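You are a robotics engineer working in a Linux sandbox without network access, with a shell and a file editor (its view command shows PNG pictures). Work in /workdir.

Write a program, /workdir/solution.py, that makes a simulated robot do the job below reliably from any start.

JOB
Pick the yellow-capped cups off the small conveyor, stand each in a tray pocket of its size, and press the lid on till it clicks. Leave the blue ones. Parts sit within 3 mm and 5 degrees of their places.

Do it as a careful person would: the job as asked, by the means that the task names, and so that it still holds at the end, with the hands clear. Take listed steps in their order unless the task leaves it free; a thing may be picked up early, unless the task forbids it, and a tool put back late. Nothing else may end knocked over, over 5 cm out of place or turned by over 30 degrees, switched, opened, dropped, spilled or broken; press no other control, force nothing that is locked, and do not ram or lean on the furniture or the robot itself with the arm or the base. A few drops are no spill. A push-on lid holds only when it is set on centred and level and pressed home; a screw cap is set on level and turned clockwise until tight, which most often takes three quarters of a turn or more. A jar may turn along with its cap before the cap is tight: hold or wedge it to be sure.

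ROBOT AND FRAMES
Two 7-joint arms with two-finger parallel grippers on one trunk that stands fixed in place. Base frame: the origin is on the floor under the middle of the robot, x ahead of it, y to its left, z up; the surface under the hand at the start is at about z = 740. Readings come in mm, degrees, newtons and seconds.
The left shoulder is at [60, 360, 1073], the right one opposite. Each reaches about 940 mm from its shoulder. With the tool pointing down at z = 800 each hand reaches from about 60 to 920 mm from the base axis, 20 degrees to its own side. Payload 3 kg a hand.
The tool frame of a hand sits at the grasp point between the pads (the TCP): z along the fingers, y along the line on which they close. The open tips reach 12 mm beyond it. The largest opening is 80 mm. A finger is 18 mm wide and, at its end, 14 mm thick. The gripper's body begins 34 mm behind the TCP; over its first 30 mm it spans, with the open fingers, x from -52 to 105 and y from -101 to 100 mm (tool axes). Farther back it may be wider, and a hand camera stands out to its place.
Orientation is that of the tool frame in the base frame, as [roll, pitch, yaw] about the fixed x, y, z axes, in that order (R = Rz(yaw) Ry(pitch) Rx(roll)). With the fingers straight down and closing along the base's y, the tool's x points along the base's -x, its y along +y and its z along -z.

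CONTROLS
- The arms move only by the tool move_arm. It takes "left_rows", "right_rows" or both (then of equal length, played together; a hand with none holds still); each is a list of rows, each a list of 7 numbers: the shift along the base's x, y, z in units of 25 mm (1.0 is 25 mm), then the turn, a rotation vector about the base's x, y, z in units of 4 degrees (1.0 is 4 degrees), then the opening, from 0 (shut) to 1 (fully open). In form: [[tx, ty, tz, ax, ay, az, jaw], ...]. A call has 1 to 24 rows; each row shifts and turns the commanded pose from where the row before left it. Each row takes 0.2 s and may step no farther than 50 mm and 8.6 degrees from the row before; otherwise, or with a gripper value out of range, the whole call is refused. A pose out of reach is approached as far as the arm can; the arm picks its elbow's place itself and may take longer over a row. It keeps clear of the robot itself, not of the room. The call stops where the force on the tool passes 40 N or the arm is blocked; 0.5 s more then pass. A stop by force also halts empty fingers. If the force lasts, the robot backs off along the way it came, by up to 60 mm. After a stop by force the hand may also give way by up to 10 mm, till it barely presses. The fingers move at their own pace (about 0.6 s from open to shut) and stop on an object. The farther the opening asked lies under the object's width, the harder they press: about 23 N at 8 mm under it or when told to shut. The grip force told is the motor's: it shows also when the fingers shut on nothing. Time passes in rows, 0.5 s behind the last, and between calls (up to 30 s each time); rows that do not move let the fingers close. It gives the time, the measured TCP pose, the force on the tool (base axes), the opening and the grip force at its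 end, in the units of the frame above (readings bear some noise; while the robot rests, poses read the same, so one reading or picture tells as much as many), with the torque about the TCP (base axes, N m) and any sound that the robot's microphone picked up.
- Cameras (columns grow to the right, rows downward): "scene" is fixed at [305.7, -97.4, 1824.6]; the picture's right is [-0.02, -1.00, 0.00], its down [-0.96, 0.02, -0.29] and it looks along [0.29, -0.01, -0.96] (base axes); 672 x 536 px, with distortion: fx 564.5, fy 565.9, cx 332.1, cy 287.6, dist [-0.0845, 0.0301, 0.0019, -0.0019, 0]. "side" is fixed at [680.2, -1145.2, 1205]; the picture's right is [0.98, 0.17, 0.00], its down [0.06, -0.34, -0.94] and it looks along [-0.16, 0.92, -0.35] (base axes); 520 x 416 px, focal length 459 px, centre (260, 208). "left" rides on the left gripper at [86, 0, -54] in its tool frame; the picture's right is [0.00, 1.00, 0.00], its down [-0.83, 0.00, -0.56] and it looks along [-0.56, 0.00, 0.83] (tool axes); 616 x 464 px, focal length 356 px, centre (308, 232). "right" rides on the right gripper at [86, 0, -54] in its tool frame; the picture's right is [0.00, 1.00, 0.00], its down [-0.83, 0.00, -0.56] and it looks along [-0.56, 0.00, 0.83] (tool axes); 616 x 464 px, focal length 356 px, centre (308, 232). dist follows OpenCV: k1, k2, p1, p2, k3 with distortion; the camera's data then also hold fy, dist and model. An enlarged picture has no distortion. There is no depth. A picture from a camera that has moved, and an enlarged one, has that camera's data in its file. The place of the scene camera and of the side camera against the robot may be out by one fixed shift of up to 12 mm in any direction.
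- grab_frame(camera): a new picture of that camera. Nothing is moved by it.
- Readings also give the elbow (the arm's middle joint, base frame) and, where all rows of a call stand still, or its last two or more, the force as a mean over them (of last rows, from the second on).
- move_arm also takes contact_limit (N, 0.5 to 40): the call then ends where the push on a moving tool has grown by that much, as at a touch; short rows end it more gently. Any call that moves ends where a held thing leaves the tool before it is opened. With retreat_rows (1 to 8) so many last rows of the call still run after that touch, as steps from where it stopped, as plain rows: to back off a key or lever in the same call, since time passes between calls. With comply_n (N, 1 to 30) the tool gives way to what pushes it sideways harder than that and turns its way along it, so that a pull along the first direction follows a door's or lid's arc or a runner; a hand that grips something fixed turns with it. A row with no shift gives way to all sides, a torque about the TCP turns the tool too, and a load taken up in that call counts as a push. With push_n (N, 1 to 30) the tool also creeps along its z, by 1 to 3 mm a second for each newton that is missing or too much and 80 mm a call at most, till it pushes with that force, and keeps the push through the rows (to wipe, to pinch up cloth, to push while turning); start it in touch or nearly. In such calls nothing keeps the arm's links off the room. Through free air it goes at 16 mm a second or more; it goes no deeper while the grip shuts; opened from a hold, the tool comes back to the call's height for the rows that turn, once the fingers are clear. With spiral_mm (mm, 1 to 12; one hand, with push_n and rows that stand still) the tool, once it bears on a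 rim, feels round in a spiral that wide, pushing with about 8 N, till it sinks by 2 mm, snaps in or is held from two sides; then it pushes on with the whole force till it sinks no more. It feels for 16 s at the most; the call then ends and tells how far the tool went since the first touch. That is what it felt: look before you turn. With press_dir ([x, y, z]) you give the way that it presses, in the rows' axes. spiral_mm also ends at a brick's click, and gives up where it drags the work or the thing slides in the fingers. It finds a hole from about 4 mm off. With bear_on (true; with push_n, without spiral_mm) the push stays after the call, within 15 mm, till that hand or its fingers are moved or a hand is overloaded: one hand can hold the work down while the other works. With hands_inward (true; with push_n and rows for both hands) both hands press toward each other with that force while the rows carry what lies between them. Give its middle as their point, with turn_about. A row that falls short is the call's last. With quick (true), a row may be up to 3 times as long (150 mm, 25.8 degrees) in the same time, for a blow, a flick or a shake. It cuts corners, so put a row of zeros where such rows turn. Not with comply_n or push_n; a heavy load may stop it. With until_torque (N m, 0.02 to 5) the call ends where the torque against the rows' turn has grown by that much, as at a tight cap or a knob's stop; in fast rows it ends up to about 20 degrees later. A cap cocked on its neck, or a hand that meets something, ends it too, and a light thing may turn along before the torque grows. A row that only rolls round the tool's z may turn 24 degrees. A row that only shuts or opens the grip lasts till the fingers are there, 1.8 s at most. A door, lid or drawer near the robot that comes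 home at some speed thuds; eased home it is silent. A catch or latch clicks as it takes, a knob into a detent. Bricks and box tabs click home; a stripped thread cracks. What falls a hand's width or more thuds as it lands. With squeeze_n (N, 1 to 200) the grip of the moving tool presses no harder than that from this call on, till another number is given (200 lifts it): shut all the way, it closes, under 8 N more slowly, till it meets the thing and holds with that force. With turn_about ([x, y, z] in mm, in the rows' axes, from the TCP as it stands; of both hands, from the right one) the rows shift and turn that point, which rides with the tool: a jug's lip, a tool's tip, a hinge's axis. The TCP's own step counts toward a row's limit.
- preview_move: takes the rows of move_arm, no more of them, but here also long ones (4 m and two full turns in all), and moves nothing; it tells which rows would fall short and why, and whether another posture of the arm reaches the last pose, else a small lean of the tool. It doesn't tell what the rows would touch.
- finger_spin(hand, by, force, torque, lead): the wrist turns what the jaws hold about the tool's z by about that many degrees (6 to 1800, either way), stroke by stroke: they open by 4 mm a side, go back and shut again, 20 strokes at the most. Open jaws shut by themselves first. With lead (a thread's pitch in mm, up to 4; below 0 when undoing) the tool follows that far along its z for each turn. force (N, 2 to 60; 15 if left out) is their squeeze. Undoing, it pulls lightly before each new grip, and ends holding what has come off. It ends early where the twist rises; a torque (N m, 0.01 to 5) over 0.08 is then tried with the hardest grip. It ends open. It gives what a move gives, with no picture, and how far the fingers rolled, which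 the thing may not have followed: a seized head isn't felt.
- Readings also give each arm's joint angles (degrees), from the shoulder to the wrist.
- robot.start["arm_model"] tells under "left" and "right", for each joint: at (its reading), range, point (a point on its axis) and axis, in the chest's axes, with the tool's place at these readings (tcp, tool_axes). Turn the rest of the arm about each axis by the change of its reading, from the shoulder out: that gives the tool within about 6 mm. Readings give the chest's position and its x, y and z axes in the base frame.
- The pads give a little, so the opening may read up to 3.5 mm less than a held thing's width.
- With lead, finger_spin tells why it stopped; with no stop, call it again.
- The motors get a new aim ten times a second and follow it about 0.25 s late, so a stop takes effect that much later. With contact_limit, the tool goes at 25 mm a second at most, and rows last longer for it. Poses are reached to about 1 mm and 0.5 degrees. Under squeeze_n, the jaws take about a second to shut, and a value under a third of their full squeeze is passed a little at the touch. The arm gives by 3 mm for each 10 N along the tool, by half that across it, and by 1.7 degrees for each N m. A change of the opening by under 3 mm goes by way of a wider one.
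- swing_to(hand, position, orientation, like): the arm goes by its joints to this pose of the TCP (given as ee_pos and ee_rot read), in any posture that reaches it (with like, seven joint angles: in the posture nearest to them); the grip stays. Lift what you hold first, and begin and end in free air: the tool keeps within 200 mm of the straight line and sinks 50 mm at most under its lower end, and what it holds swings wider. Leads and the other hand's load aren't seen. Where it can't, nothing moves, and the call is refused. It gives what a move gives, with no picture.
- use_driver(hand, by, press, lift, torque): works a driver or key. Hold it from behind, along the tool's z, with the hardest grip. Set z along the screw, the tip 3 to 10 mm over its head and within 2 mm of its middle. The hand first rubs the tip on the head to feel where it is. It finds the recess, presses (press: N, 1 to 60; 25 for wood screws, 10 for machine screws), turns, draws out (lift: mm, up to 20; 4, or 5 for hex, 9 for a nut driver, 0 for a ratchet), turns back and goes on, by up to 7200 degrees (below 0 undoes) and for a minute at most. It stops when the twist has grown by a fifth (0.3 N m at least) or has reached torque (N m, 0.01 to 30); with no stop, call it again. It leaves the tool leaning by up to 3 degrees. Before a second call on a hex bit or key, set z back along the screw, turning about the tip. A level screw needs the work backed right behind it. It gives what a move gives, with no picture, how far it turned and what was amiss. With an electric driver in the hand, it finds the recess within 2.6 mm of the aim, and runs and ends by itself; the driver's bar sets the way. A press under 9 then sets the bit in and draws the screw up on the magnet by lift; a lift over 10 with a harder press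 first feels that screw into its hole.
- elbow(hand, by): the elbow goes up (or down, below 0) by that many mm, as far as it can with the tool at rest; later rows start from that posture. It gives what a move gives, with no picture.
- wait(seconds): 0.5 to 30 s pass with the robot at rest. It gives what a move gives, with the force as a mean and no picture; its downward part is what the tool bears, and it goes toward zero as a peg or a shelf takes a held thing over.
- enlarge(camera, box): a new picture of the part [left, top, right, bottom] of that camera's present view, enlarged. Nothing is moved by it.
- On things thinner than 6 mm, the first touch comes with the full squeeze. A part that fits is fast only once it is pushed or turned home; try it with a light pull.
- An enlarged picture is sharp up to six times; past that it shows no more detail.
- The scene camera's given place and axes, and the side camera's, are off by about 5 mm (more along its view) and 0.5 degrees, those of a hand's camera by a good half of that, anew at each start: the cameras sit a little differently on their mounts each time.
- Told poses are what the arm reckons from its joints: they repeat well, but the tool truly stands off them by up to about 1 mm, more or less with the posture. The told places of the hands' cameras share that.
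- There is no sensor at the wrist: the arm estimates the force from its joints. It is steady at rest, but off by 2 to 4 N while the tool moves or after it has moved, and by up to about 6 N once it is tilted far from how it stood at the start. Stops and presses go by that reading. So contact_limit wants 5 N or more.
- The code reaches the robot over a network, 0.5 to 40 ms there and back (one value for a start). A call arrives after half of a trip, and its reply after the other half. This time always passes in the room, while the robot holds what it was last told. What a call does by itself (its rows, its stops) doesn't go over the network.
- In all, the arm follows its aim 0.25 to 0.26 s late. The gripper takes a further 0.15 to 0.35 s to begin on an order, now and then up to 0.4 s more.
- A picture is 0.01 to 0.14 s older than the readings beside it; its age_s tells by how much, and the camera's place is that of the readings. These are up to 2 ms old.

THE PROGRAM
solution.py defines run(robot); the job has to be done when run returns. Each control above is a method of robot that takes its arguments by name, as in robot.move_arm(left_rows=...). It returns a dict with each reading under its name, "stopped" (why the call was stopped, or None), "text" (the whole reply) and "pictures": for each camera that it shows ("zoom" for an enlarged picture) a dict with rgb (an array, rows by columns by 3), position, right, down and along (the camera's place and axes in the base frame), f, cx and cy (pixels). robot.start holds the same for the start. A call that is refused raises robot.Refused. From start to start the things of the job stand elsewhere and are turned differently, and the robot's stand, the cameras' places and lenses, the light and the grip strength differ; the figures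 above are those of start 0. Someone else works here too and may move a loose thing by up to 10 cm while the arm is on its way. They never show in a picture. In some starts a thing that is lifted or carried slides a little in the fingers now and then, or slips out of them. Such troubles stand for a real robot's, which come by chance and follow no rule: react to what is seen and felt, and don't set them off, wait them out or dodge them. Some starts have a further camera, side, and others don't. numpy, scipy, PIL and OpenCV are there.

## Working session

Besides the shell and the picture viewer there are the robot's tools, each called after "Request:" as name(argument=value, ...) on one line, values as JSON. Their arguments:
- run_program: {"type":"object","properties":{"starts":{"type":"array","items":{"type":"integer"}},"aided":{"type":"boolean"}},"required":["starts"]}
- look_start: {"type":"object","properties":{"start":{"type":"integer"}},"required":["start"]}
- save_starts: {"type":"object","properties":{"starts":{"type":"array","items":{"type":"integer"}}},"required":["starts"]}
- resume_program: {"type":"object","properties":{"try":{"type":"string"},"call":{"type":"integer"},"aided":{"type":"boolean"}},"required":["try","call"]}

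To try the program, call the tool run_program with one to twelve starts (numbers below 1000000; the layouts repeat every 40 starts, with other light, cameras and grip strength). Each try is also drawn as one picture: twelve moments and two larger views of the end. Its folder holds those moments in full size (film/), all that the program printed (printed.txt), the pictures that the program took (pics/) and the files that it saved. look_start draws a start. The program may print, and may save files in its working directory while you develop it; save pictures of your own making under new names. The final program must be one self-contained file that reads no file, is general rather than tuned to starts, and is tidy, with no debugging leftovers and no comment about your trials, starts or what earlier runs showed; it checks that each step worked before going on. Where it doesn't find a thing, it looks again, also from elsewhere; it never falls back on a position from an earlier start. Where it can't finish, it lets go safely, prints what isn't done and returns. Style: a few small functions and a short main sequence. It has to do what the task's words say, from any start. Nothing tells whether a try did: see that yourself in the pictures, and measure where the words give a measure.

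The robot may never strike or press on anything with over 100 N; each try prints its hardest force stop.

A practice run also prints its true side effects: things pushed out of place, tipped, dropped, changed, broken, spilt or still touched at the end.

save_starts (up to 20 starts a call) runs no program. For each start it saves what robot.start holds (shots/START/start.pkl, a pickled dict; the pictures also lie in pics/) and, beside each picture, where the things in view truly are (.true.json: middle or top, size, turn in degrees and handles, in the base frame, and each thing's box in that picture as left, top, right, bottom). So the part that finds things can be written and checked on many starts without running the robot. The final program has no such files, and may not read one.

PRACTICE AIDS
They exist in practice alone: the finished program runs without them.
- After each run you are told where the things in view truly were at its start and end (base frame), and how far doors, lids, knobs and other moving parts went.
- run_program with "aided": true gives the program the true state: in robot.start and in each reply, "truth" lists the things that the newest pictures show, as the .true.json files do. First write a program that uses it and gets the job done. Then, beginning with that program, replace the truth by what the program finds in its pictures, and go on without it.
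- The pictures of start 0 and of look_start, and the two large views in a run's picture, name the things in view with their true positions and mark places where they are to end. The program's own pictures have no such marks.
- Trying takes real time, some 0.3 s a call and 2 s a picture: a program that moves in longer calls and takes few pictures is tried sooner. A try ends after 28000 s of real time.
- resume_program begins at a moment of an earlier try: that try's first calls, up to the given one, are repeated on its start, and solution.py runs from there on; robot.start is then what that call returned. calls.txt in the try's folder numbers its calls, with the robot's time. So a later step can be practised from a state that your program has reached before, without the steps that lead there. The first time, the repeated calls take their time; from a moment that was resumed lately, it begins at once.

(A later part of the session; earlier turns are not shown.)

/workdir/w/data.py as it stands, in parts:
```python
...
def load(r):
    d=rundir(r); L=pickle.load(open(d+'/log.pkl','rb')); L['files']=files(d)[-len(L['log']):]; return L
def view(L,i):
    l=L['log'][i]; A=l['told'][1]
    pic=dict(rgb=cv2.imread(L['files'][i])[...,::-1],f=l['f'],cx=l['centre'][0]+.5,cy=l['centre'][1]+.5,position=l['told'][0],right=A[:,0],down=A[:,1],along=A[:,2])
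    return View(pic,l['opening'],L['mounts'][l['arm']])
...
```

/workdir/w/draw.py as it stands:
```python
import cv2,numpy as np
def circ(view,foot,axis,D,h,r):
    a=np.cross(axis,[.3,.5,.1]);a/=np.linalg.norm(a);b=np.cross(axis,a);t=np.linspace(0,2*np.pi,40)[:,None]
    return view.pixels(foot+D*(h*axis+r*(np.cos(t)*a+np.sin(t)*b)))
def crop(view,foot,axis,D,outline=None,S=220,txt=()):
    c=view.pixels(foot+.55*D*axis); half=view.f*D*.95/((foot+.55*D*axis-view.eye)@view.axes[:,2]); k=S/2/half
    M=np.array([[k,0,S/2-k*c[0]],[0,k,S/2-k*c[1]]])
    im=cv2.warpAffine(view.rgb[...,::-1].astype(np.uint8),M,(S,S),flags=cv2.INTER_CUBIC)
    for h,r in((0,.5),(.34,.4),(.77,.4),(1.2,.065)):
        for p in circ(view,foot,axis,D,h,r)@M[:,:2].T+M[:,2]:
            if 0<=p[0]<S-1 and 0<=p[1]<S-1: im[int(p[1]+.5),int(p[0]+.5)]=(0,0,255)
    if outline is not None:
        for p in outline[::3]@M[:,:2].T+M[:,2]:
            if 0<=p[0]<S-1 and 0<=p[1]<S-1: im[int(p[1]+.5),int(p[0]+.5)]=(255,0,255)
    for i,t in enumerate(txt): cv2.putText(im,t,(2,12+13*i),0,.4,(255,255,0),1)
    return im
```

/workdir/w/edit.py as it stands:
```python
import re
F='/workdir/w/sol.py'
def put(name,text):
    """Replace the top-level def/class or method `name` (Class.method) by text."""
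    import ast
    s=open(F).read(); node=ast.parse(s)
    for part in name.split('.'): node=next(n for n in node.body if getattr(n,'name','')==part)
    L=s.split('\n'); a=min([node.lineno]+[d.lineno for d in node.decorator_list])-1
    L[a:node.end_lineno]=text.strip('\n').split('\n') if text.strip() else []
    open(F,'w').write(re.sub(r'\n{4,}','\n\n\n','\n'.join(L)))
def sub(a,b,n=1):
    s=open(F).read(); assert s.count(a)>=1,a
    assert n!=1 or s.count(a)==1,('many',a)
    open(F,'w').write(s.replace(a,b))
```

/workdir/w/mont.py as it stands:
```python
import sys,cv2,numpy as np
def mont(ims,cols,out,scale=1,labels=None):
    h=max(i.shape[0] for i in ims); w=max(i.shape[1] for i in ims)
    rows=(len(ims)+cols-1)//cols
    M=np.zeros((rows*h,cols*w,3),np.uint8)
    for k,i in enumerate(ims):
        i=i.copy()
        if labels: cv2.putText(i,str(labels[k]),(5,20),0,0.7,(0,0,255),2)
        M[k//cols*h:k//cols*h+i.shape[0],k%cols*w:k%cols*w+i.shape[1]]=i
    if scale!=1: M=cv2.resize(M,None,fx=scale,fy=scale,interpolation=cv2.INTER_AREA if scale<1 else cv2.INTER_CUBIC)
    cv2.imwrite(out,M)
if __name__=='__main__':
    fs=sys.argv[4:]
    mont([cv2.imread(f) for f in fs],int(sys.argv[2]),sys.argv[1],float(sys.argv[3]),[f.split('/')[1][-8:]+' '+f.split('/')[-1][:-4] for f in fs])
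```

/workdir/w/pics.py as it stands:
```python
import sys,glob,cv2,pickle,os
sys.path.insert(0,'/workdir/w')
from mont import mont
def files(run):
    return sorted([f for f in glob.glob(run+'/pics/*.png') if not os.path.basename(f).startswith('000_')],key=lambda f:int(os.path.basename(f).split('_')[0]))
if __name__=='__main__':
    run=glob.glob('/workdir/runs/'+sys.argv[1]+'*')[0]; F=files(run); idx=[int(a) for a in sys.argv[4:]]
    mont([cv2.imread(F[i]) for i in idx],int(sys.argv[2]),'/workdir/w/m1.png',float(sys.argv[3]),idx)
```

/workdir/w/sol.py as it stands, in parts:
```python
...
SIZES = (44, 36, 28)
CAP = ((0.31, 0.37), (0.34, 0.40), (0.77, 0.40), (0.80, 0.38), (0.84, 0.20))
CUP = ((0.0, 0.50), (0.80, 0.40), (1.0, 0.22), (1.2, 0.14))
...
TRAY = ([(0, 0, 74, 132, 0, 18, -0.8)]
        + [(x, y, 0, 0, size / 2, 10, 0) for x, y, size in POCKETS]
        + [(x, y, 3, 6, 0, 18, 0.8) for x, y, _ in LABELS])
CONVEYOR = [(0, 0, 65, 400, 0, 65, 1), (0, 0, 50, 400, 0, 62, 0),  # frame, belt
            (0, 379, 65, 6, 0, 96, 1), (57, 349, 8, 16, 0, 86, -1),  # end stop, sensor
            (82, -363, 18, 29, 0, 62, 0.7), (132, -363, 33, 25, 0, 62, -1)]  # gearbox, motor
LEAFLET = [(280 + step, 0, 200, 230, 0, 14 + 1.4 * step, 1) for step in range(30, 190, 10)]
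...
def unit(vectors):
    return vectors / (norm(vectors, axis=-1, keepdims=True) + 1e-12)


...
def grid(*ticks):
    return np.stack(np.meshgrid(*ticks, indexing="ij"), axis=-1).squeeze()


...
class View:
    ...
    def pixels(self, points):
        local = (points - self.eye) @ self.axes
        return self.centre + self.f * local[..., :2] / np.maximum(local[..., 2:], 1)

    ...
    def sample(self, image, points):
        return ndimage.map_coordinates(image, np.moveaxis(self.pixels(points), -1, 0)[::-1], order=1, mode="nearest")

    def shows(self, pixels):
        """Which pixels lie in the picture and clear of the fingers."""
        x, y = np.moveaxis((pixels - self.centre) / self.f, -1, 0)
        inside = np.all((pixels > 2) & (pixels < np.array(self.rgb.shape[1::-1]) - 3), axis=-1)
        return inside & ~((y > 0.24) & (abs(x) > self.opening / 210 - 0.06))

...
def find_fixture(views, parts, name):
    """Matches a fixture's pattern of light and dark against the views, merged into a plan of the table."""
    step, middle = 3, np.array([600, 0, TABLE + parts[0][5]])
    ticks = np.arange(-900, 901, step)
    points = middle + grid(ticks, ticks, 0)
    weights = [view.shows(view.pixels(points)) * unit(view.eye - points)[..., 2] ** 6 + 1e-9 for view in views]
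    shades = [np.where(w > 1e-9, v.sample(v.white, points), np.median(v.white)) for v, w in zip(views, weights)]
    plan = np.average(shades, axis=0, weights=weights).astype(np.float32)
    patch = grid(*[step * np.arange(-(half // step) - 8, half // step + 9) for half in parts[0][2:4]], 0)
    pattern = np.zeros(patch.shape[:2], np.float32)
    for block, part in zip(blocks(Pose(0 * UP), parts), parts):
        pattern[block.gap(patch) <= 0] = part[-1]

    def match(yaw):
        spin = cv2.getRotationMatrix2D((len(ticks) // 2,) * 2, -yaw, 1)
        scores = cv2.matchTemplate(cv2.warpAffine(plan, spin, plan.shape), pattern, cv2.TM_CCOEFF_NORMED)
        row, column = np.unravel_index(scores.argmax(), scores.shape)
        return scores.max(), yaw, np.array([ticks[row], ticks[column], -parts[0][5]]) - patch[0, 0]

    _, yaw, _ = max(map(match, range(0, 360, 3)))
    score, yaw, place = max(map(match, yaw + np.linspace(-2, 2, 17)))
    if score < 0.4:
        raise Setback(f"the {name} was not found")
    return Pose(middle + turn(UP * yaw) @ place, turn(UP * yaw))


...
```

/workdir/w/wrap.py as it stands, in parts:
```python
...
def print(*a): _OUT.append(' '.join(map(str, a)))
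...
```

```bash
cd /workdir; grep -n -B6 'met something' runs/009_start19/log.txt | grep -E 'PLAN|contact_limit' | cut -c1-200 | head -24; grep -c Looking runs/009_start19/log.txt; grep Looking runs/009_start19/log.txt | sort | uniq -c; grep FIND_FIX runs/009*/log.txt; echo; grep -B9 -A3 'Looking' runs/009_start4/log.txt | cut -c1-220
```

```text
133-PLAN_GRASP y44(769,175,827) left yaw 50 lean 0 [true large ye d=[0.7 1.2 0.7] tilt 0 yaw -112.0] (0.4s)
136-  #116 t204 l 2 {'contact_limit': 8} [769.3, 175.5, 844.1] [179.7, 0.1, -130.1] F [-0.5, -0.4, 2.1] op 46.0 stopped in row 2 (left hand): the force on the tool changed by as much as was asked; the
152-PLAN_GRASP y44(769,175,826) left yaw 50 lean 0 [true large ye d=[0.8 1.  0.7] tilt 0 yaw -112.0] (0.5s)
155-  #132 t223 l 2 {'contact_limit': 8} [768.9, 174.9, 838.1] [-179.8, 0.1, -130.0] F [0.2, 0.8, 1.3] op 46.0 stopped in row 2 (left hand): the force on the tool changed by as much as was asked; the 
287-PLAN_GRASP y44(769,175,826) left yaw 50 lean 0 [true large ye d=[0.6 1.  0.5] tilt 0 yaw -112.0] (0.4s)
290-  #255 t392 l 2 {'contact_limit': 8} [768.8, 174.4, 838.3] [-179.9, 0.1, -129.8] F [0.4, -1.1, 1.0] op 46.0 stopped in row 2 (left hand): the force on the tool changed by as much as was asked; the
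306-PLAN_GRASP y44(769,175,826) left yaw 50 lean 0 [true large ye d=[0.8 1.3 0.5] tilt 0 yaw -112.0] (0.4s)
309-  #271 t411 l 2 {'contact_limit': 8} [768.7, 175.4, 844.1] [-179.8, -0.1, -129.7] F [-0.6, -0.2, 1.6] op 46.0 stopped in row 2 (left hand): the force on the tool changed by as much as was asked; t
325-PLAN_GRASP y44(769,175,826) left yaw 50 lean 0 [true large ye d=[0.7 1.1 0.6] tilt 0 yaw -112.0] (0.4s)
328-  #287 t430 l 2 {'contact_limit': 8} [768.1, 174.8, 838.1] [180.0, 0.0, -129.9] F [-0.3, 0.3, 0.9] op 46.0 stopped in row 2 (left hand): the force on the tool changed by as much as was asked; the 
344-PLAN_GRASP y44(769,175,826) left yaw 50 lean 0 [true large ye d=[0.6 1.1 0.6] tilt 0 yaw -112.0] (0.4s)
347-  #303 t448 l 2 {'contact_limit': 8} [768.6, 174.5, 837.9] [-179.5, 0.0, -129.8] F [1.4, -0.2, 0.5] op 46.0 stopped in row 2 (left hand): the force on the tool changed by as much as was asked; the
363-PLAN_GRASP y44(769,175,826) left yaw 50 lean 0 [true large ye d=[0.7 1.1 0.6] tilt 0 yaw -112.0] (0.4s)
366-  #319 t468 l 2 {'contact_limit': 8} [768.8, 174.6, 838.3] [-180.0, -0.1, -130.0] F [-0.3, -1.7, 0.9] op 46.0 stopped in row 2 (left hand): the force on the tool changed by as much as was asked; t
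382-PLAN_GRASP y44(768,175,826) left yaw 50 lean 0 [true large ye d=[0.4 1.4 0.6] tilt 0 yaw -112.0] (0.4s)
385-  #335 t486 l 2 {'contact_limit': 8} [768.6, 175.3, 844.1] [-180.0, 0.0, -130.1] F [0.3, 0.3, 0.0] op 46.0 stopped in row 2 (left hand): the force on the tool changed by as much as was asked; the 
401-PLAN_GRASP y44(769,175,826) left yaw 50 lean 0 [true large ye d=[0.8 1.  0.7] tilt 0 yaw -112.0] (0.3s)
404-  #351 t505 l 2 {'contact_limit': 8} [768.7, 174.7, 838.2] [-179.9, -0.1, -130.2] F [0.0, -0.7, 1.7] op 46.0 stopped in row 2 (left hand): the force on the tool changed by as much as was asked; th
420-PLAN_GRASP y44(769,175,826) left yaw 50 lean 0 [true large ye d=[0.8 1.3 0.6] tilt 0 yaw -112.0] (0.4s)
423-  #367 t524 l 2 {'contact_limit': 8} [769.0, 175.9, 844.0] [179.9, 0.2, -129.8] F [0.7, 0.5, 1.7] op 46.0 stopped in row 2 (left hand): the force on the tool changed by as much as was asked; the c
439-PLAN_GRASP y44(769,175,826) left yaw 50 lean 0 [true large ye d=[0.5 0.5 0.7] tilt 0 yaw -112.0] (0.3s)
442-  #383 t542 l 2 {'contact_limit': 8} [768.3, 174.5, 838.2] [-179.9, 0.1, -130.4] F [0.7, -0.2, 0.7] op 46.0 stopped in row 2 (left hand): the force on the tool changed by as much as was asked; the
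458-PLAN_GRASP y44(769,176,826) left yaw 50 lean 0 [true large ye d=[0.8 1.7 0.5] tilt 0 yaw -112.0] (0.4s)
461-  #399 t561 l 2 {'contact_limit': 8} [768.6, 176.3, 844.1] [179.9, -0.4, -130.2] F [-1.4, 1.7, 0.2] op 46.0 stopped in row 2 (left hand): the force on the tool changed by as much as was asked; the
22
      1 Looking again: a cup is no longer where it was seen.
     21 Looking again: the fingers met something on the way down.
runs/009_start0/log.txt:FIND_FIXTURE [ 612.1 -222.2  740. ] -0.75 (1.8s)
runs/009_start0/log.txt:FIND_FIXTURE [ 792. -216.  740.] 0.00 (1.6s)
runs/009_start19/log.txt:FIND_FIXTURE [ 567.  -173.4  740. ] -1.00 (1.4s)
runs/009_start19/log.txt:FIND_FIXTURE [ 744. -159.  740.] 0.00 (1.5s)
runs/009_start2/log.txt:FIND_FIXTURE [ 559.9 -125.7  740. ] -0.50 (1.8s)
runs/009_start2/log.txt:FIND_FIXTURE [ 743.2 -189.6  740. ] 179.75 (1.2s)
runs/009_start3/log.txt:FIND_FIXTURE [ 563.9 -176.4  740. ] -1.00 (1.3s)
runs/009_start3/log.txt:FIND_FIXTURE [ 743.3 -162.6  740. ] -0.25 (1.4s)
runs/009_start4/log.txt:FIND_FIXTURE [ 563.9 -179.4  740. ] -1.00 (1.2s)
runs/009_start4/log.txt:FIND_FIXTURE [ 743.3 -162.6  740. ] -0.25 (1.3s)
runs/009_start5/log.txt:FIND_FIXTURE [ 610.9 -123.1  740. ] -0.50 (1.7s)
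runs/009_start5/log.txt:FIND_FIXTURE [ 792. -120.  740.] 0.00 (1.2s)

  #184 t268 r 1  [714.4, -539.7, 899.3] [-179.9, -9.2, 152.0] F [-1.3, 0.9, -0.6] op 33.0  
  #185 t269 r 4  [714.6, -539.0, 900.6] [179.7, 0.0, 150.1] F [-3.8, 0.0, 0.8] op 33.0  
  #186 t273 r 3 {'contact_limit': 8} [714.4, -539.7, 825.1] [-179.8, -0.1, 150.1] F [-2.6, 0.6, 2.0] op 33.0  
  #187 t274 r 1  [714.4, -539.7, 825.1] [-179.8, 0.4, 150.1] F [-3.2, 1.3, 2.0] op 20.8  
  #188 t275 r 1  [714.1, -539.2, 854.5] [-179.8, -0.2, 150.1] F [-2.4, 0.6, -0.3] op 20.8  
  #190 t278 r 12  [599.7, -259.0, 834.5] [179.9, -0.1, 149.9] F [-3.4, 1.5, 1.1] op 0.0  thud
  #191 PIC 37 seat_cup
MEASURE_HOLD 28 change [-2.1 -0.   7.5] lean 0.0->3.1 [true small ye d=[-9.5 23.  45.8] tilt 0 yaw -65.0] (0.4s)
  #192 t279 r 5  [599.7, -258.9, 833.5] [179.9, -0.1, 149.9] F [-2.7, 1.2, 0.8] op 0.0 stopped in row 1 (right hand): the held thing left the tool; the commanded pose is now the 
Looking again: a move of the right arm was stopped: stopped in row 1 (right hand): the held thing left the tool; the commanded pose is now the measured one.
  #193 t280 r 3  [599.7, -258.9, 833.5] [179.9, -0.1, 149.9] F [-3.1, 1.1, 0.4] op 0.0  
  #194 t281 r 2  [599.3, -258.8, 899.9] [179.9, -0.1, 149.9] F [-2.6, 2.0, 0.1] op 0.0  
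  #195 t284 r 6  [506.6, -258.2, 981.8] [179.7, 0.0, 179.9] F [-1.3, 0.8, 0.8] op 79.8  
--
  #225 PIC 44 look_closely
   seen y28(405,-291,755) | loose 1 missing 1 lid [524.2 118.4 743.7] 178.0
PLAN_GRASP y28(405,-291,755) right yaw 0 lean 0 [true small ye d=[ 0.3 -1.2 -0.1] tilt 0 yaw -85.0] (0.9s)
  #228 t326 r 1  [405.6, -291.3, 900.0] [180.0, -4.6, 176.4] F [-1.0, 2.1, 0.4] op 33.0  
  #229 t327 r 4  [405.0, -291.8, 900.0] [-179.8, -0.1, 179.8] F [-2.2, 1.7, -0.4] op 33.0  
  #230 t333 r 4 {'contact_limit': 8} [405.8, -290.4, 763.3] [179.9, 0.1, -179.6] F [-2.8, 0.6, 2.8] op 33.0  
  #231 t334 r 1  [405.8, -290.4, 763.3] [179.9, 0.1, -179.6] F [-2.4, 0.9, 2.1] op 0.0  
  #232 t335 r 1  [405.5, -290.8, 763.2] [179.9, 0.1, -179.6] F [-2.5, 0.1, 1.4] op 33.0  
  #233 t336 r 1  [405.7, -291.6, 793.0] [179.9, 0.0, -179.6] F [-1.9, 1.7, 1.5] op 33.0  
Looking again: the grip missed.
  #234 t338 r 3  [404.9, -290.9, 899.9] [179.9, 0.1, -179.5] F [-1.8, -0.5, -0.5] op 33.0  
  #235 t340 r 6  [312.5, -290.6, 982.2] [179.9, 0.0, 179.4] F [-1.3, 1.6, 2.3] op 79.6  
  #236 PIC 45 recover
--
  #246 t350 r 4  [425.4, -240.7, 900.2] [180.0, 0.1, -179.9] F [-2.7, 1.9, -1.4] op 33.5  
  #247 t356 r 4 {'contact_limit': 8} [425.5, -240.3, 763.2] [179.9, 0.1, 179.7] F [-2.5, -0.6, 1.6] op 33.5  
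  #248 t357 r 1  [425.5, -240.4, 763.3] [179.9, 0.1, 179.7] F [-1.7, -0.4, 1.7] op 20.8  
  #249 t358 r 1  [425.7, -240.4, 792.9] [-179.8, 0.1, -179.8] F [-0.9, 1.5, 0.4] op 20.8  
  #251 t360 r 10  [600.4, -260.0, 832.5] [180.0, -0.3, -149.9] F [-3.4, 1.1, 0.8] op 20.8  
  #252 PIC 48 seat_cup
MEASURE_HOLD 28 change [ 0.2 -0.  -0.2] lean 0.0->1.2 [true small ye d=[ 0.2 -0.1  0.5] tilt 0 yaw -54.0] (0.4s)
  #253 t362 r 3  [598.9, -259.4, 833.2] [179.6, 1.2, -150.5] F [-2.9, 0.6, 0.5] op 12.7  
  #254 t363 r 2 {'contact_limit': 8} [598.6, -259.8, 824.7] [179.9, 1.3, -150.1] F [-2.9, 1.1, 0.6] op 0.0 stopped in row 1 (right hand): the held thing left the tool; the commanded pose is now the 
Looking again: the cup slipped out of the fingers.
  #255 t364 r 3  [598.5, -259.6, 824.9] [179.9, 1.3, -150.1] F [-2.2, 1.3, 1.4] op 0.0  
  #256 t365 r 2  [598.8, -259.6, 899.2] [179.9, 1.4, -150.1] F [-2.0, -0.8, -0.1] op 0.0  
  #257 t368 r 6  [505.4, -259.7, 982.0] [-179.9, 0.0, 179.8] F [-3.6, 1.7, 0.7] op 80.1  
```

```bash
cd /workdir; for d in runs/009*; do echo $d; grep MEASURE_HOLD $d/log.txt | cut -c14-120 | sed 's/yaw.*//'; done; sed -n '/#196/,/#225/p' runs/009_start4/log.txt | cut -c1-190; python3 w/pics.py 009_start4 3 0.9 37 38 41 42 48 49
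```

```text
runs/009_start0
44 change [-1.2  0.   0.6] lean 0.0->0.0 [true large ye d=[-0.4 -0.6 -0.8] tilt 0 
44 change [ 1.8 -0.  -0.8] lean 0.0->1.1 [true large ye d=[-0.9  0.6  0.1] tilt 0 
36 change [ 0.1 -0.  -0.9] lean 5.0->5.7 [true medium y d=[-0.3  0.4  0.7] tilt 0 
36 change [-0.9  0.  -0.2] lean 0.0->0.0 [true medium y d=[-0.6 -0.7 -1.4] tilt 1 
36 change [-0.2 -0.   0.2] lean 0.0->0.6 [true medium y d=[-0.6  0.1 -0.7] tilt 0 
28 change [-1.  0.  0.] lean 0.0->1.2 [true small ye d=[ 0.2 -1.1 -2. ] tilt 1 
28 change [-1.5 -0.   1.8] lean 0.0->0.7 [true small ye d=[ 0.1 -0.  -1.6] tilt 0 
36 change [-0.2  0.  -2. ] lean 15.0->13.1 [true medium y d=[-0.  -0.9  0.1] tilt 0 
runs/009_start19
44 change [-1.2  0.   0.2] lean 0.0->1.2 [true large ye d=[ 1.  -0.3  0.3] tilt 1 
36 change [ 1.3  0.  -1.7] lean 0.0->-0.2 [true medium y d=[ 0.4 -0.6  1.2] tilt 0 
36 change [ 0.9  0.  -1.3] lean 0.0->-1.8 [true medium y d=[-0.3  0.4  0.7] tilt 2 
36 change [0.2 0.  3.4] lean 0.0->1.2 [true medium y d=[ 1.2 -0.4 -0.3] tilt 0 
28 change [-1.   0.   0.4] lean 0.0->1.2 [true small ye d=[ 0.9  0.1 -0.2] tilt 1 
28 change [-0.1  0.  -0.1] lean 0.0->0.5 [true small ye d=[ 1.1 -0.  -0. ] tilt 1 
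runs/009_start2
44 change [-0.4  0.  -0.4] lean 0.0->1.0 [true large ye d=[ 0.1 -0.6 -0.2] tilt 0 
44 change [-0.2 -0.  -1.6] lean 0.0->0.6 [true large ye d=[-0.1  0.1  0.6] tilt 0 
36 change [-0.2 -0.  -0.8] lean 0.0->0.6 [true medium y d=[-0.3  0.9  0.8] tilt 1 
36 change [-0.2  0.  -2.4] lean 0.0->0.7 [true medium y d=[0.3 1.1 0.2] tilt 0 
36 change [ 1.  -0.  -0.4] lean 0.0->0.5 [true medium y d=[-1.1  0.5  0.9] tilt 0 
36 change [-0.6 -0.  -0.6] lean 0.0->0.5 [true medium y d=[-0.3  0.3  0.8] tilt 1 
28 change [-0.  -0.   0.6] lean 0.0->1.1 [true small ye d=[0.4 0.3 0.5] tilt 0 
28 change [ 0.2 -0.  -0.4] lean 5.0->3.8 [true small ye d=[-0.5  1.4  0.8] tilt 2 
runs/009_start3
44 change [-0.2  0.  -1.4] lean 0.0->-1.8 [true large ye d=[-0.  -0.4  0.5] tilt 4 
44 change [-0.1 -0.  -0.6] lean 0.0->0.5 [true large ye d=[ 0.2 -0.9 -0.1] tilt 0 
36 change [-0.2 -0.  -0.8] lean 0.0->0.7 [true medium y d=[ 0.1 -0.8 -0.3] tilt 0 
36 change [ 0.2  0.  -1. ] lean 0.0->1.4 [true medium y d=[ 0.4 -0.2  0.1] tilt 0 
36 change [ 1.4  0.  -2.4] lean 5.0->2.5 [true medium y d=[-0.1 -1.1 -0.2] tilt 2 
36 change [ 0.6  0.  -0.2] lean 0.0->1.2 [true medium y d=[ 0.8 -0.1  0.1] tilt 1 
28 change [ 0.6  0.  -1.2] lean 0.0->1.2 [true small ye d=[-0.3 -0.5 -0.3] tilt 0 
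28 change [-0.4  0.  -0.6] lean 0.0->0.6 [true small ye d=[ 0.2 -0.9 -0.4] tilt 1 
runs/009_start4
44 change [-0.8  0.  -0.8] lean 0.0->0.0 [true large ye d=[ 0.1  0.2 -0.7] tilt 0 
44 change [-0.8 -0.   0.2] lean 0.0->0.7 [true large ye d=[0.3 0.1 0.8] tilt 0 
36 change [ 0.5 -0.   0.2] lean 0.0->1.3 [true medium y d=[ 0.3 -0.4  0.5] tilt 1 
36 change [-0.2 -0.  -0.4] lean 0.0->0.5 [true medium y d=[ 0.1 -0.5 -0.2] tilt 0 
36 change [ 0.2 -0.  -1.2] lean 0.0->0.5 [true medium y d=[-0.3 -0.6  0.2] tilt 0 
36 change [-1.6 -0.   0.2] lean 0.0->0.5 [true medium y d=[ 1.3 -0.3 -0.4] tilt 0 
28 change [ 0.  -0.  -0.4] lean 0.0->1.3 [true small ye d=[-0.4 -0.8 -0.1] tilt 0 
28 change [-2.1 -0.   7.5] lean 0.0->3.1 [true small ye d=[-9.5 23.  45.8] tilt 0 
28 change [ 2. -0. -4.] lean 0.0->1.3 [true small ye d=[ 0.2 -0.2  0.1] tilt 1 
28 change [ 0.2 -0.  -0.2] lean 0.0->1.2 [true small ye d=[ 0.2 -0.1  0.5] tilt 0 
runs/009_start5
44 change [-0.1 -0.  -0.7] lean 0.0->1.9 [true large ye d=[-1.2 -1.   0.4] tilt 1 
44 change [-0.2  0.   0. ] lean 0.0->0.7 [true large ye d=[-0.4  0.1  0.3] tilt 0 
36 change [-0.3  0.  -0.6] lean 0.0->0.7 [true medium y d=[-0.3 -0.1 -0.5] tilt 0 
36 change [0.6 0.  1. ] lean 0.0->0.5 [true medium y d=[0.  0.2 0. ] tilt 0 
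36 change [-0.6  0.  -0.8] lean 5.0->4.5 [true medium y d=[ 0.2 -0.5  0.2] tilt 0 
36 change [-0.4 -0.  -0.4] lean 10.0->10.0 [true medium y d=[-0.9  0.6  0.3] tilt 0 
28 change [-0.2  0.  -0.2] lean 0.0->-0.5 [true small ye d=[-0.9  0.8 -0.4] tilt 2 
28 change [ 0.4  0.  -0.4] lean 0.0->-1.2 [true small ye d=[-0.2  0.1 -0.8] tilt 3 
  #196 PIC 38 recover
   seen y28(616,-284,767)/6 b28(745,-167,819)/6 | loose 1 missing 1 lid [524.2 118.4 743.7] 178.0
  #197 t286 r 5  [522.3, -170.9, 911.1] [-179.6, 0.1, 179.9] F [-1.2, 1.7, 0.5] op 79.8  
  #198 PIC 39 inspect_tray
FIT_TRAY [ 566.1 -171.7  740. ] -0.29  (0.0s)
   seen y28(615,-286,769)/4 b28(744,-167,819)/6 | loose 1 missing 1 lid [524.2 118.4 743.7] 178.0
PLAN_GRASP y28(615,-286,769)/4 right yaw -11 lean 0 [true small ye d=[ 3.9 -3.3 -4.3] tilt 0 yaw -65.0] (0.5s)
  #201 t289 r 6  [615.1, -287.4, 900.3] [177.6, -4.0, 169.0] F [-3.2, -0.2, 2.5] op 79.8  
  #202 PIC 40 look_closely
   seen y28(613,-284,769) | loose 1 missing 1 lid [524.2 118.4 743.7] 178.0
PLAN_GRASP y28(613,-284,769) right yaw -10 lean 0 [true small ye d=[ 2.  -0.9 -4.5] tilt 0 yaw -65.0] (0.6s)
  #205 t292 r 1  [615.0, -287.3, 900.2] [177.6, -4.0, 169.0] F [-2.9, -0.5, 1.7] op 33.3  
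  #206 t293 r 3  [613.1, -283.4, 899.9] [179.9, 0.0, 170.2] F [-4.1, -0.6, 0.9] op 33.3  
  #207 t298 r 4 {'contact_limit': 8} [612.9, -283.9, 776.6] [-179.7, -0.2, 169.7] F [-3.2, 1.5, 2.8] op 33.3  
  #208 t299 r 1  [612.9, -283.9, 776.6] [-179.7, -0.2, 169.7] F [-3.5, 1.8, 1.8] op 20.8  
  #209 t300 r 1  [612.8, -284.7, 807.0] [179.9, 0.2, 170.0] F [-1.4, -0.3, 2.1] op 20.8  
  #211 t302 r 8  [599.9, -259.2, 833.3] [179.9, 0.1, 150.3] F [-1.1, 1.7, 2.1] op 20.8  
  #212 PIC 41 seat_cup
MEASURE_HOLD 28 change [ 2. -0. -4.] lean 0.0->1.3 [true small ye d=[ 0.2 -0.2  0.1] tilt 1 yaw -84.0] (0.4s)
  #214 t305 r 8  [407.4, -292.2, 899.8] [-180.0, 1.2, 149.8] F [-2.6, -2.3, -0.6] op 20.8  
  #215 t312 r 4 {'contact_limit': 8} [407.2, -291.8, 758.7] [179.9, 1.2, 149.8] F [-3.6, -0.5, 2.7] op 20.8 stopped in row 4 (right hand): the force on the tool changed by as much as was ask
  #216 t313 r 1  [407.2, -291.8, 758.7] [179.9, 1.2, 149.8] F [-3.0, -0.7, 2.6] op 32.0  
  #217 t314 r 4  [407.4, -291.7, 899.4] [-179.8, 1.5, 149.8] F [-3.1, 0.3, 0.9] op 32.0  
  #218 t317 r 6  [324.5, -291.3, 954.6] [179.9, -0.2, -179.9] F [-4.1, -0.2, 0.2] op 80.1  
  #219 PIC 42 set_aside
   seen y28(405,-291,756)/5 | loose 1 missing 1 lid [524.2 118.4 743.7] 178.0
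  #220 t319 r 8  [521.8, -171.4, 911.4] [-180.0, -0.1, -180.0] F [-4.6, 0.5, 0.1] op 80.1  
  #221 PIC 43 inspect_tray
FIT_TRAY [ 565.7 -171.5  740. ] -0.26  (0.0s)
   seen b28(744,-167,818)/5 | loose 1 missing 1 lid [524.2 118.4 743.7] 178.0
PLAN_GRASP y28(405,-291,756)/5 right yaw -3 lean 0 [true small ye d=[-0.1 -1.2  0.2] tilt 0 yaw -85.0] (0.8s)
  #224 t323 r 7  [405.5, -291.5, 899.9] [179.9, -4.6, 176.4] F [-1.6, 0.8, 0.3] op 80.1  
  #225 PIC 44 look_closely
```

View /workdir/w/m1.png

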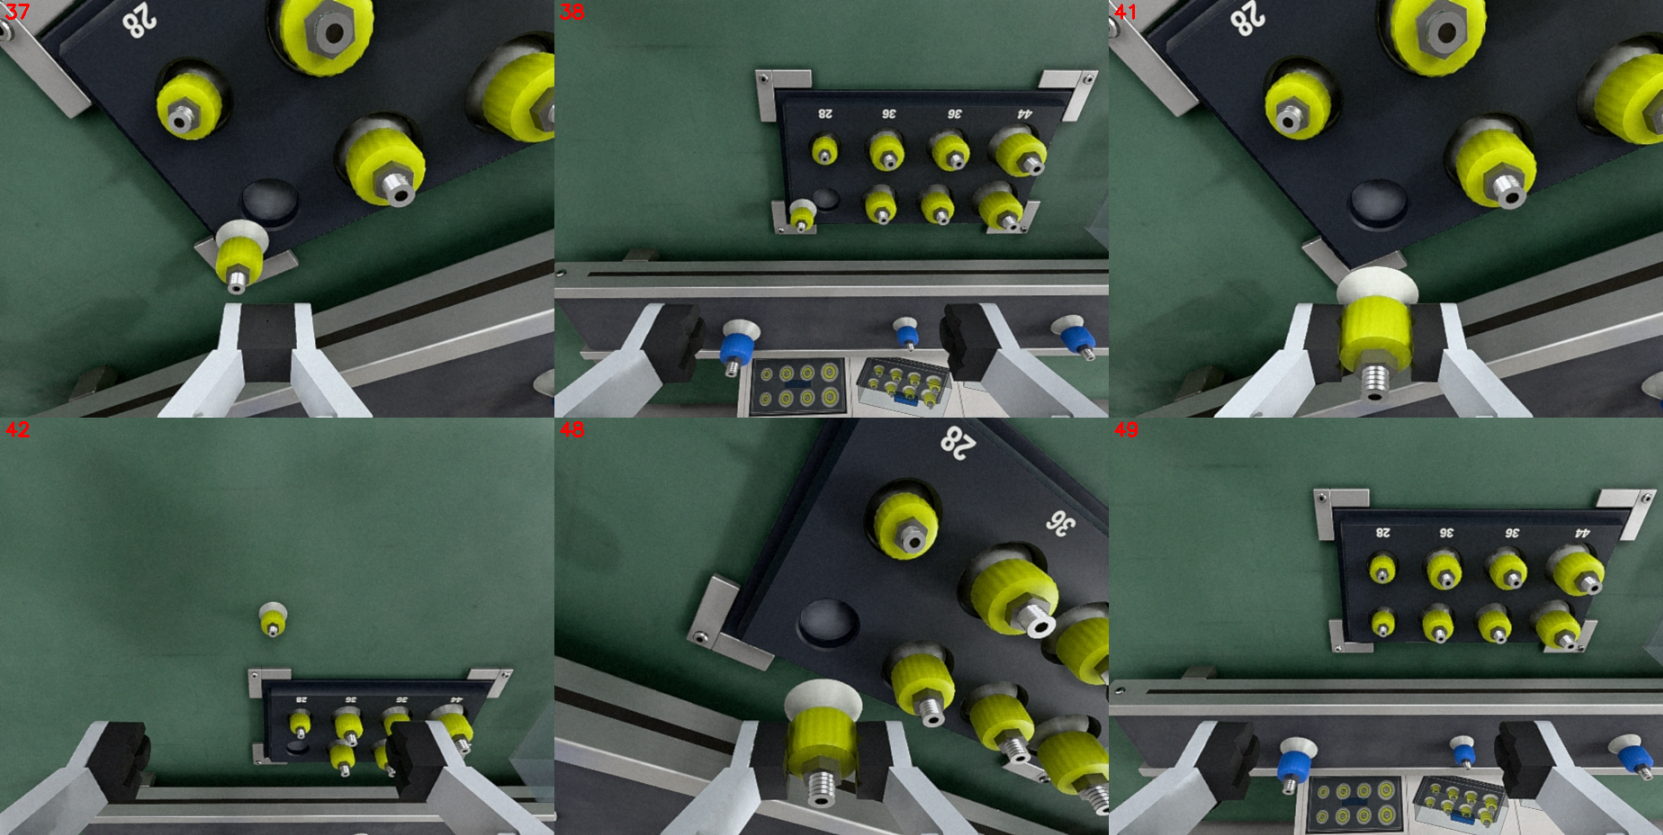

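```bash
cd /workdir/w; sed -i "s#^def rundir.*#def rundir(r): return glob.glob('/workdir/runs/%03d_start%s'%(int(str(r).split('.')[0]),(str(r)+'.*').split('.')[1]))[0]#" data.py; cat > t.py <<'E'
from data import *
ims=[]
for r in ('9.2','9.19','9.5'):
    L=load(r); V=[view(L,i) for i in range(4)]
    c=L['tray'][0]+[180,0,65]
    P=c+grid(np.arange(130,-131,-1.5),np.arange(560,-561,-1.5),0)
    W=[v.shows(v.pixels(P))*unit(v.eye-P)[...,2]**6+1e-9 for v in V]
    rgb=np.stack([np.average([v.sample(v.rgb[...,k],P) for v in V],axis=0,weights=W) for k in(2,1,0)],-1).astype(np.uint8)
    w=np.average([v.sample(v.white,P) for v in V],axis=0,weights=W)
    for im in(rgb,cv2.cvtColor(np.uint8(np.clip((w-3)*100,0,255)),cv2.COLOR_GRAY2BGR)):
        im=im.copy()
        for y in(400,375,-400): cv2.line(im,(int((560-y)/1.5),0),(int((560-y)/1.5),35),(0,0,255))
        ims.append(im)
mont(ims,2,'m1.png',1.1)
E
python3 t.py
```

```text
(no output)
```

View /workdir/w/m1.png

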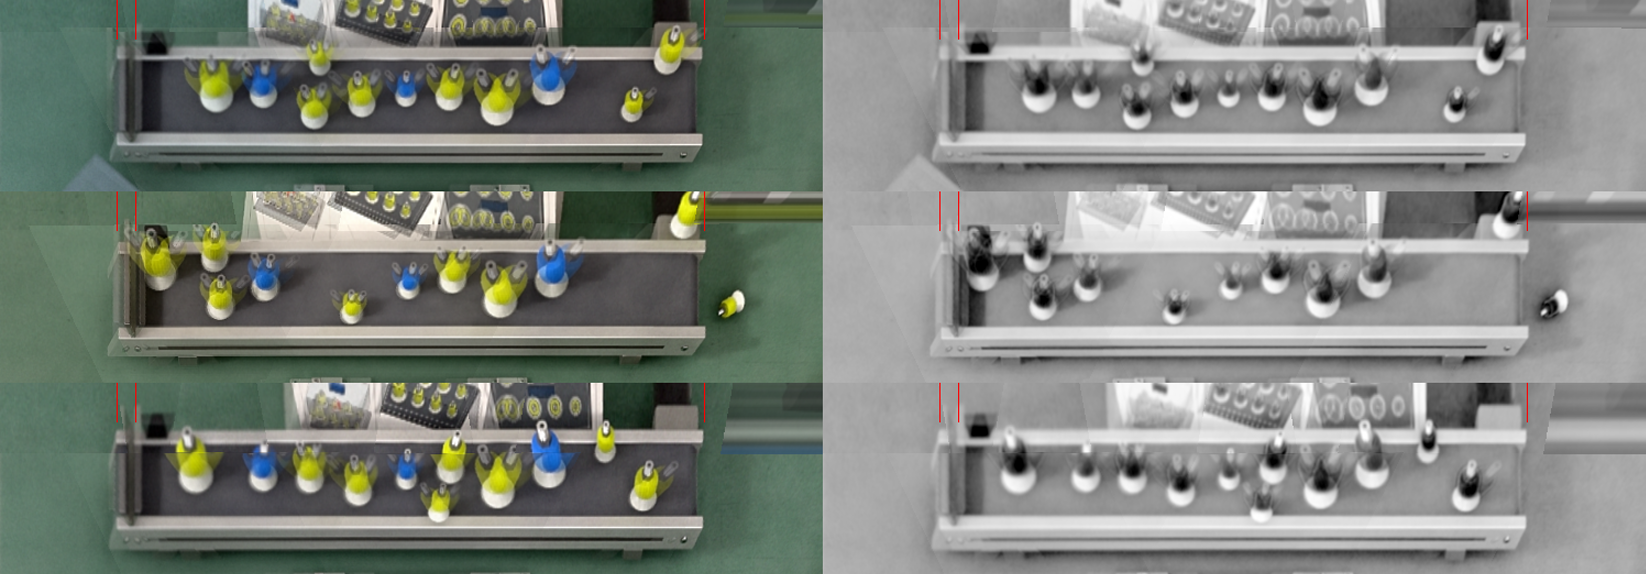

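```bash
cd /workdir/w; python3 - <<'E'
from edit import *
sub("(0, 379, 65, 6, 0, 96, 1), (57, 349, 8, 16, 0, 86, -1),","(0, 379, 65, 6, 0, 96, 0), (57, 349, 8, 16, 0, 86, 0),")
sub("(82, -363, 18, 29, 0, 62, 0.7), (132, -363, 33, 25, 0, 62, -1)]","(82, -363, 18, 29, 0, 62, 0.3), (132, -363, 33, 25, 0, 62, 0)]")
sub("    if score < 0.4:","    print(round(score,2),end=' ')\n    if score < 0.4:")
E
cat > t2.py <<'E'
from data import *
for r in sys.argv[1:]:
    L=load(r); V=[view(L,i) for i in range(4)]
    c=find_fixture(V,CONVEYOR,''); t=find_fixture(V,TRAY,''); print(r,c.position-L['tray'][0],c.yaw,t.position-L['tray'][0],t.yaw)
E
python3 t2.py 8 9.0 9.2 9.3 9.4 9.5 9.19; python3 ev.py 2 9.0 9.2 9.3 9.4 9.5 9.19
```

```text
0.54 0.6 8 [177.97   1.3    0.  ] 0.0 [-1.4  -2.04  0.  ] 0.5
0.55 0.56 9.0 [178.65 -89.49   0.  ] 180.0 [-1.26 -2.67  0.  ] -0.7500000000000001
0.54 0.64 9.2 [178.32   1.47   0.  ] -0.25 [-1.7  -0.74  0.  ] -0.25
0.52 0.65 9.3 [177.27   1.13   0.  ] -0.25 [-2.74 -1.08  0.  ] -0.25
0.55 0.64 9.4 [177.41   0.08   0.  ] -0.25 [-1.88 -1.69  0.  ] -1.0
0.54 0.63 9.5 [178.58   1.09   0.  ] 0.0 [-1.96 -1.96  0.  ] -0.25
0.48 0.63 9.19 [176.83   0.39   0.  ] 0.0 [-3.2  -5.01  0.  ] -1.0
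515 43
full belt 0 n 62 tilt err 50/90/max [1.  1.7 2.8] >12: 0 misfit [0.12 0.17 0.18] depth% [0.3 0.5 1.3 2.4 2.5]
full belt 200 n 58 tilt err 50/90/max [ 0.9  3.  11. ] >12: 0 misfit [0.09 0.13 0.15] depth% [-1.  -0.3  1.   1.9  3.4]
full belt 320 n 119 tilt err 50/90/max [ 4.8  7.4 12.5] >12: 2 misfit [0.07 0.14 0.16] depth% [-1.  -0.2  0.9  3.4  8.8]
full tray 0 n 1 tilt err 50/90/max [3.7 3.7 3.7] >12: 0 misfit [0.16 0.16 0.16] depth% [1.8 1.8 1.8 1.8 1.8]
full tray 200 n 238 tilt err 50/90/max [0.7 1.9 4.8] >12: 0 misfit [0.13 0.15 0.17] depth% [-0.5  0.2  1.1  2.   5.1]
full tray 320 n 28 tilt err 50/90/max [2.1 6.1 7.7] >12: 0 misfit [0.13 0.15 0.2 ] depth% [-1.3 -0.9  0.4  1.9  3.6]
cut  belt 0 n 5 tilt err 50/90/max [1.1 1.6 1.7] >12: 0 misfit [0.09 0.22 0.23] depth% [0.4 0.5 0.7 1.6 1.7]
cut  belt 200 n 2 tilt err 50/90/max [1.1 1.7 1.9] >12: 0 misfit [0.1  0.11 0.12] depth% [0.2 0.3 1.1 1.9 2. ]
cut  belt 320 n 2 tilt err 50/90/max [3.4 4.2 4.4] >12: 0 misfit [0.1  0.12 0.12] depth% [-0.3 -0.2  0.4  1.   1. ]
```

View /workdir/w/m1.png

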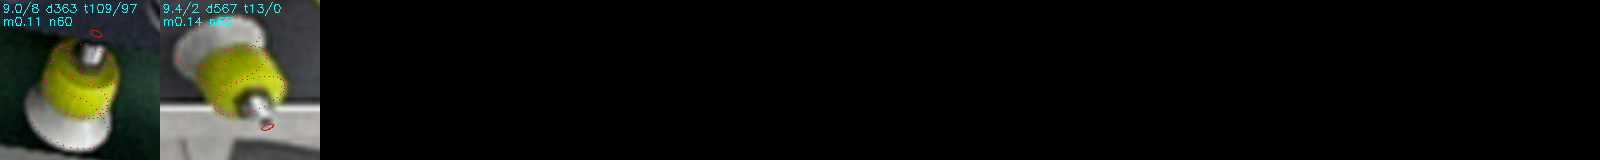

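```bash
cd /workdir/w; python3 - <<'E'
from edit import *
sub("0, 62, 0.3)","0, 62, 0)")
sub('''        scores = cv2.matchTemplate(cv2.warpAffine(plan, spin, plan.shape), pattern, cv2.TM_CCOEFF_NORMED)
        row, column = np.unravel_index(scores.argmax(), scores.shape)
        return scores.max(), yaw,''','''        likeness, overlap = (cv2.matchTemplate(cv2.warpAffine(plan, spin, plan.shape), pattern, method)
                             for method in (cv2.TM_CCOEFF_NORMED, cv2.TM_CCOEFF))
        row, column = np.unravel_index(np.argmax(overlap * (likeness > 0.7 * likeness.max())), overlap.shape)
        return likeness[row, column], yaw,''')
sub("print(round(score,2),end=' ')","print(round(score,2),round(match(yaw+180)[0],2),round(match(yaw+90)[0],2),end=' | ')")
sub("CAP = ((0.31, 0.37), (0.34, 0.40), (0.77, 0.40), (0.80, 0.38), (0.84, 0.20))","CAP = ((0.31, 0.365), (0.34, 0.395), (0.77, 0.395), (0.80, 0.375), (0.84, 0.20))")
E
python3 t2.py 8 9.0 9.2 9.3 9.4 9.5 9.19; python3 pics.py 009_start0 4 0.65 0 1 2 3 12 13 14 15;  grep -v '^  #.* t[0-9]' ../runs/009_start0/log.txt | head -48 | cut -c1-200 | tail -32
```

```text
0.54 0.51 0.13 | 0.6 0.46 0.41 | 8 [177.97   1.3    0.  ] 0.0 [-1.4  -2.04  0.  ] 0.5
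0.54 0.54 0.14 | 0.56 0.41 0.36 | 9.0 [178.65  -2.49   0.  ] 0.0 [-1.26 -2.67  0.  ] -0.7500000000000001
0.54 0.51 0.15 | 0.64 0.43 0.43 | 9.2 [178.32   1.47   0.  ] -0.25 [-1.7  -0.74  0.  ] -0.25
0.51 0.5 0.17 | 0.65 0.4 0.39 | 9.3 [177.27   1.13   0.  ] -0.25 [-2.74 -1.08  0.  ] -0.25
0.55 0.52 0.18 | 0.64 0.37 0.39 | 9.4 [177.41   0.08   0.  ] -0.25 [-1.88 -1.69  0.  ] -1.0
0.53 0.51 0.17 | 0.63 0.4 0.33 | 9.5 [178.58   1.09   0.  ] 0.0 [-1.96 -1.96  0.  ] -0.25
0.48 0.46 0.2 | 0.63 0.35 0.4 | 9.19 [176.83  -2.61   0.  ] 0.0 [-3.2  -5.01  0.  ] -1.0
   seen y36(788,55,823)/6 y44(775,128,827) | loose 2 missing 8 
   seen y36(789,54,823)/7 y36(781,-144,823)/7 y44(775,128,827) y28(703,-159,752)/105 b36(797,-21,823) b28(790,-212,822)/6 | loose 4 missing 8 
   seen y36(807,-276,823)/7 y28(797,-558,818)/5 y36(783,-145,822) y44(778,-340,827) y28(704,-159,753)/106 b44(804,-410,828)/7 b28(795,-216,818)/5 | loose 7 missing 8 
   seen y36(791,55,823)/5 y36(784,-144,823)/6 y44(778,-340,827) y44(775,128,828) y28(706,-159,752)/105 b36(798,-20,823)/4 b28(797,-215,818) | loose 7 missing 8 
PLAN_GRASP y28(706,-159,752)/105 left yaw -178 lean 70 [true small ye d=[-0.7 -0.3  0.1] tilt 97 yaw -57.0] (0.6s)
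  #32 PIC 12 look_closely
   seen y28(704,-160,755)/86 y36(784,-145,821) y36(807,-277,822) b28(796,-216,818) | loose 7 missing 8 
  #36 PIC 13 inspect_tray
FIT_TRAY [ 614.4 -220.8  740. ] 0.02  (0.0s)
   seen y36(780,-145,822) y28(704,-160,752)/100 b28(791,-216,818)/5 | loose 7 missing 8 
PLAN_GRASP y28(704,-160,755)/86 right yaw 1 lean -65 [true small ye d=[-2.  -0.6  3. ] tilt 97 yaw -57.0] (1.0s)
  #40 PIC 14 look_closely
   seen y36(807,-275,822) y36(783,-145,822) y28(705,-159,752)/98 b36(797,-22,822) b28(794,-215,818) | loose 7 missing 8 
PLAN_GRASP y28(705,-159,752)/98 right yaw 3 lean -75 [true small ye d=[-1.4 -0.3 -0.3] tilt 97 yaw -57.0] (0.7s)
  #54 PIC 15 set_aside
   seen y28(458,-99,756)/4 | loose 7 missing 8 
  #56 PIC 16 inspect_tray
FIT_TRAY [ 614.7 -220.6  740. ] 0.06  (0.0s)
   seen y36(781,-145,822) b28(792,-216,818)/5 | loose 7 missing 8 
PLAN_GRASP y44(778,-340,827) right yaw 0 lean 0 [true large ye d=[-0.7 -0.4  1.1] tilt 0 yaw -53.0] (0.4s)
  #60 PIC 17 look_closely
   seen y36(807,-276,822) y44(778,-340,826) b44(805,-410,826) b28(795,-216,817) | loose 7 missing 8 
PLAN_GRASP y44(778,-340,826) right yaw -0 lean 0 [true large ye d=[-1.4 -0.5  0.2] tilt 0 yaw -53.0] (0.5s)
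  #70 PIC 18 seat_cup
MEASURE_HOLD 44 change [-1.2  0.   0.6] lean 0.0->0.0 [true large ye d=[-0.4 -0.6 -0.8] tilt 0 yaw -53.0] (0.3s)
  #76 PIC 19 inspect_tray
FIT_TRAY [ 614.7 -220.6  740. ] 0.05  (0.0s)
   seen y36(782,-145,822) y44(648,-133,774)* b28(792,-215,818)/4 | loose 6 missing 7 
  #79 PIC 20 inspect_tray
FIT_TRAY [ 613.5 -220.7  740. ] -0.16  (0.0s)
   seen y36(781,-145,823) b28(793,-216,818)/5 | loose 6 missing 7 
PLAN_GRASP y44(775,128,828) left yaw -80 lean 0 [true large ye d=[-1.5 -1.   2.6] tilt 0 yaw -73.0] (0.5s)
```

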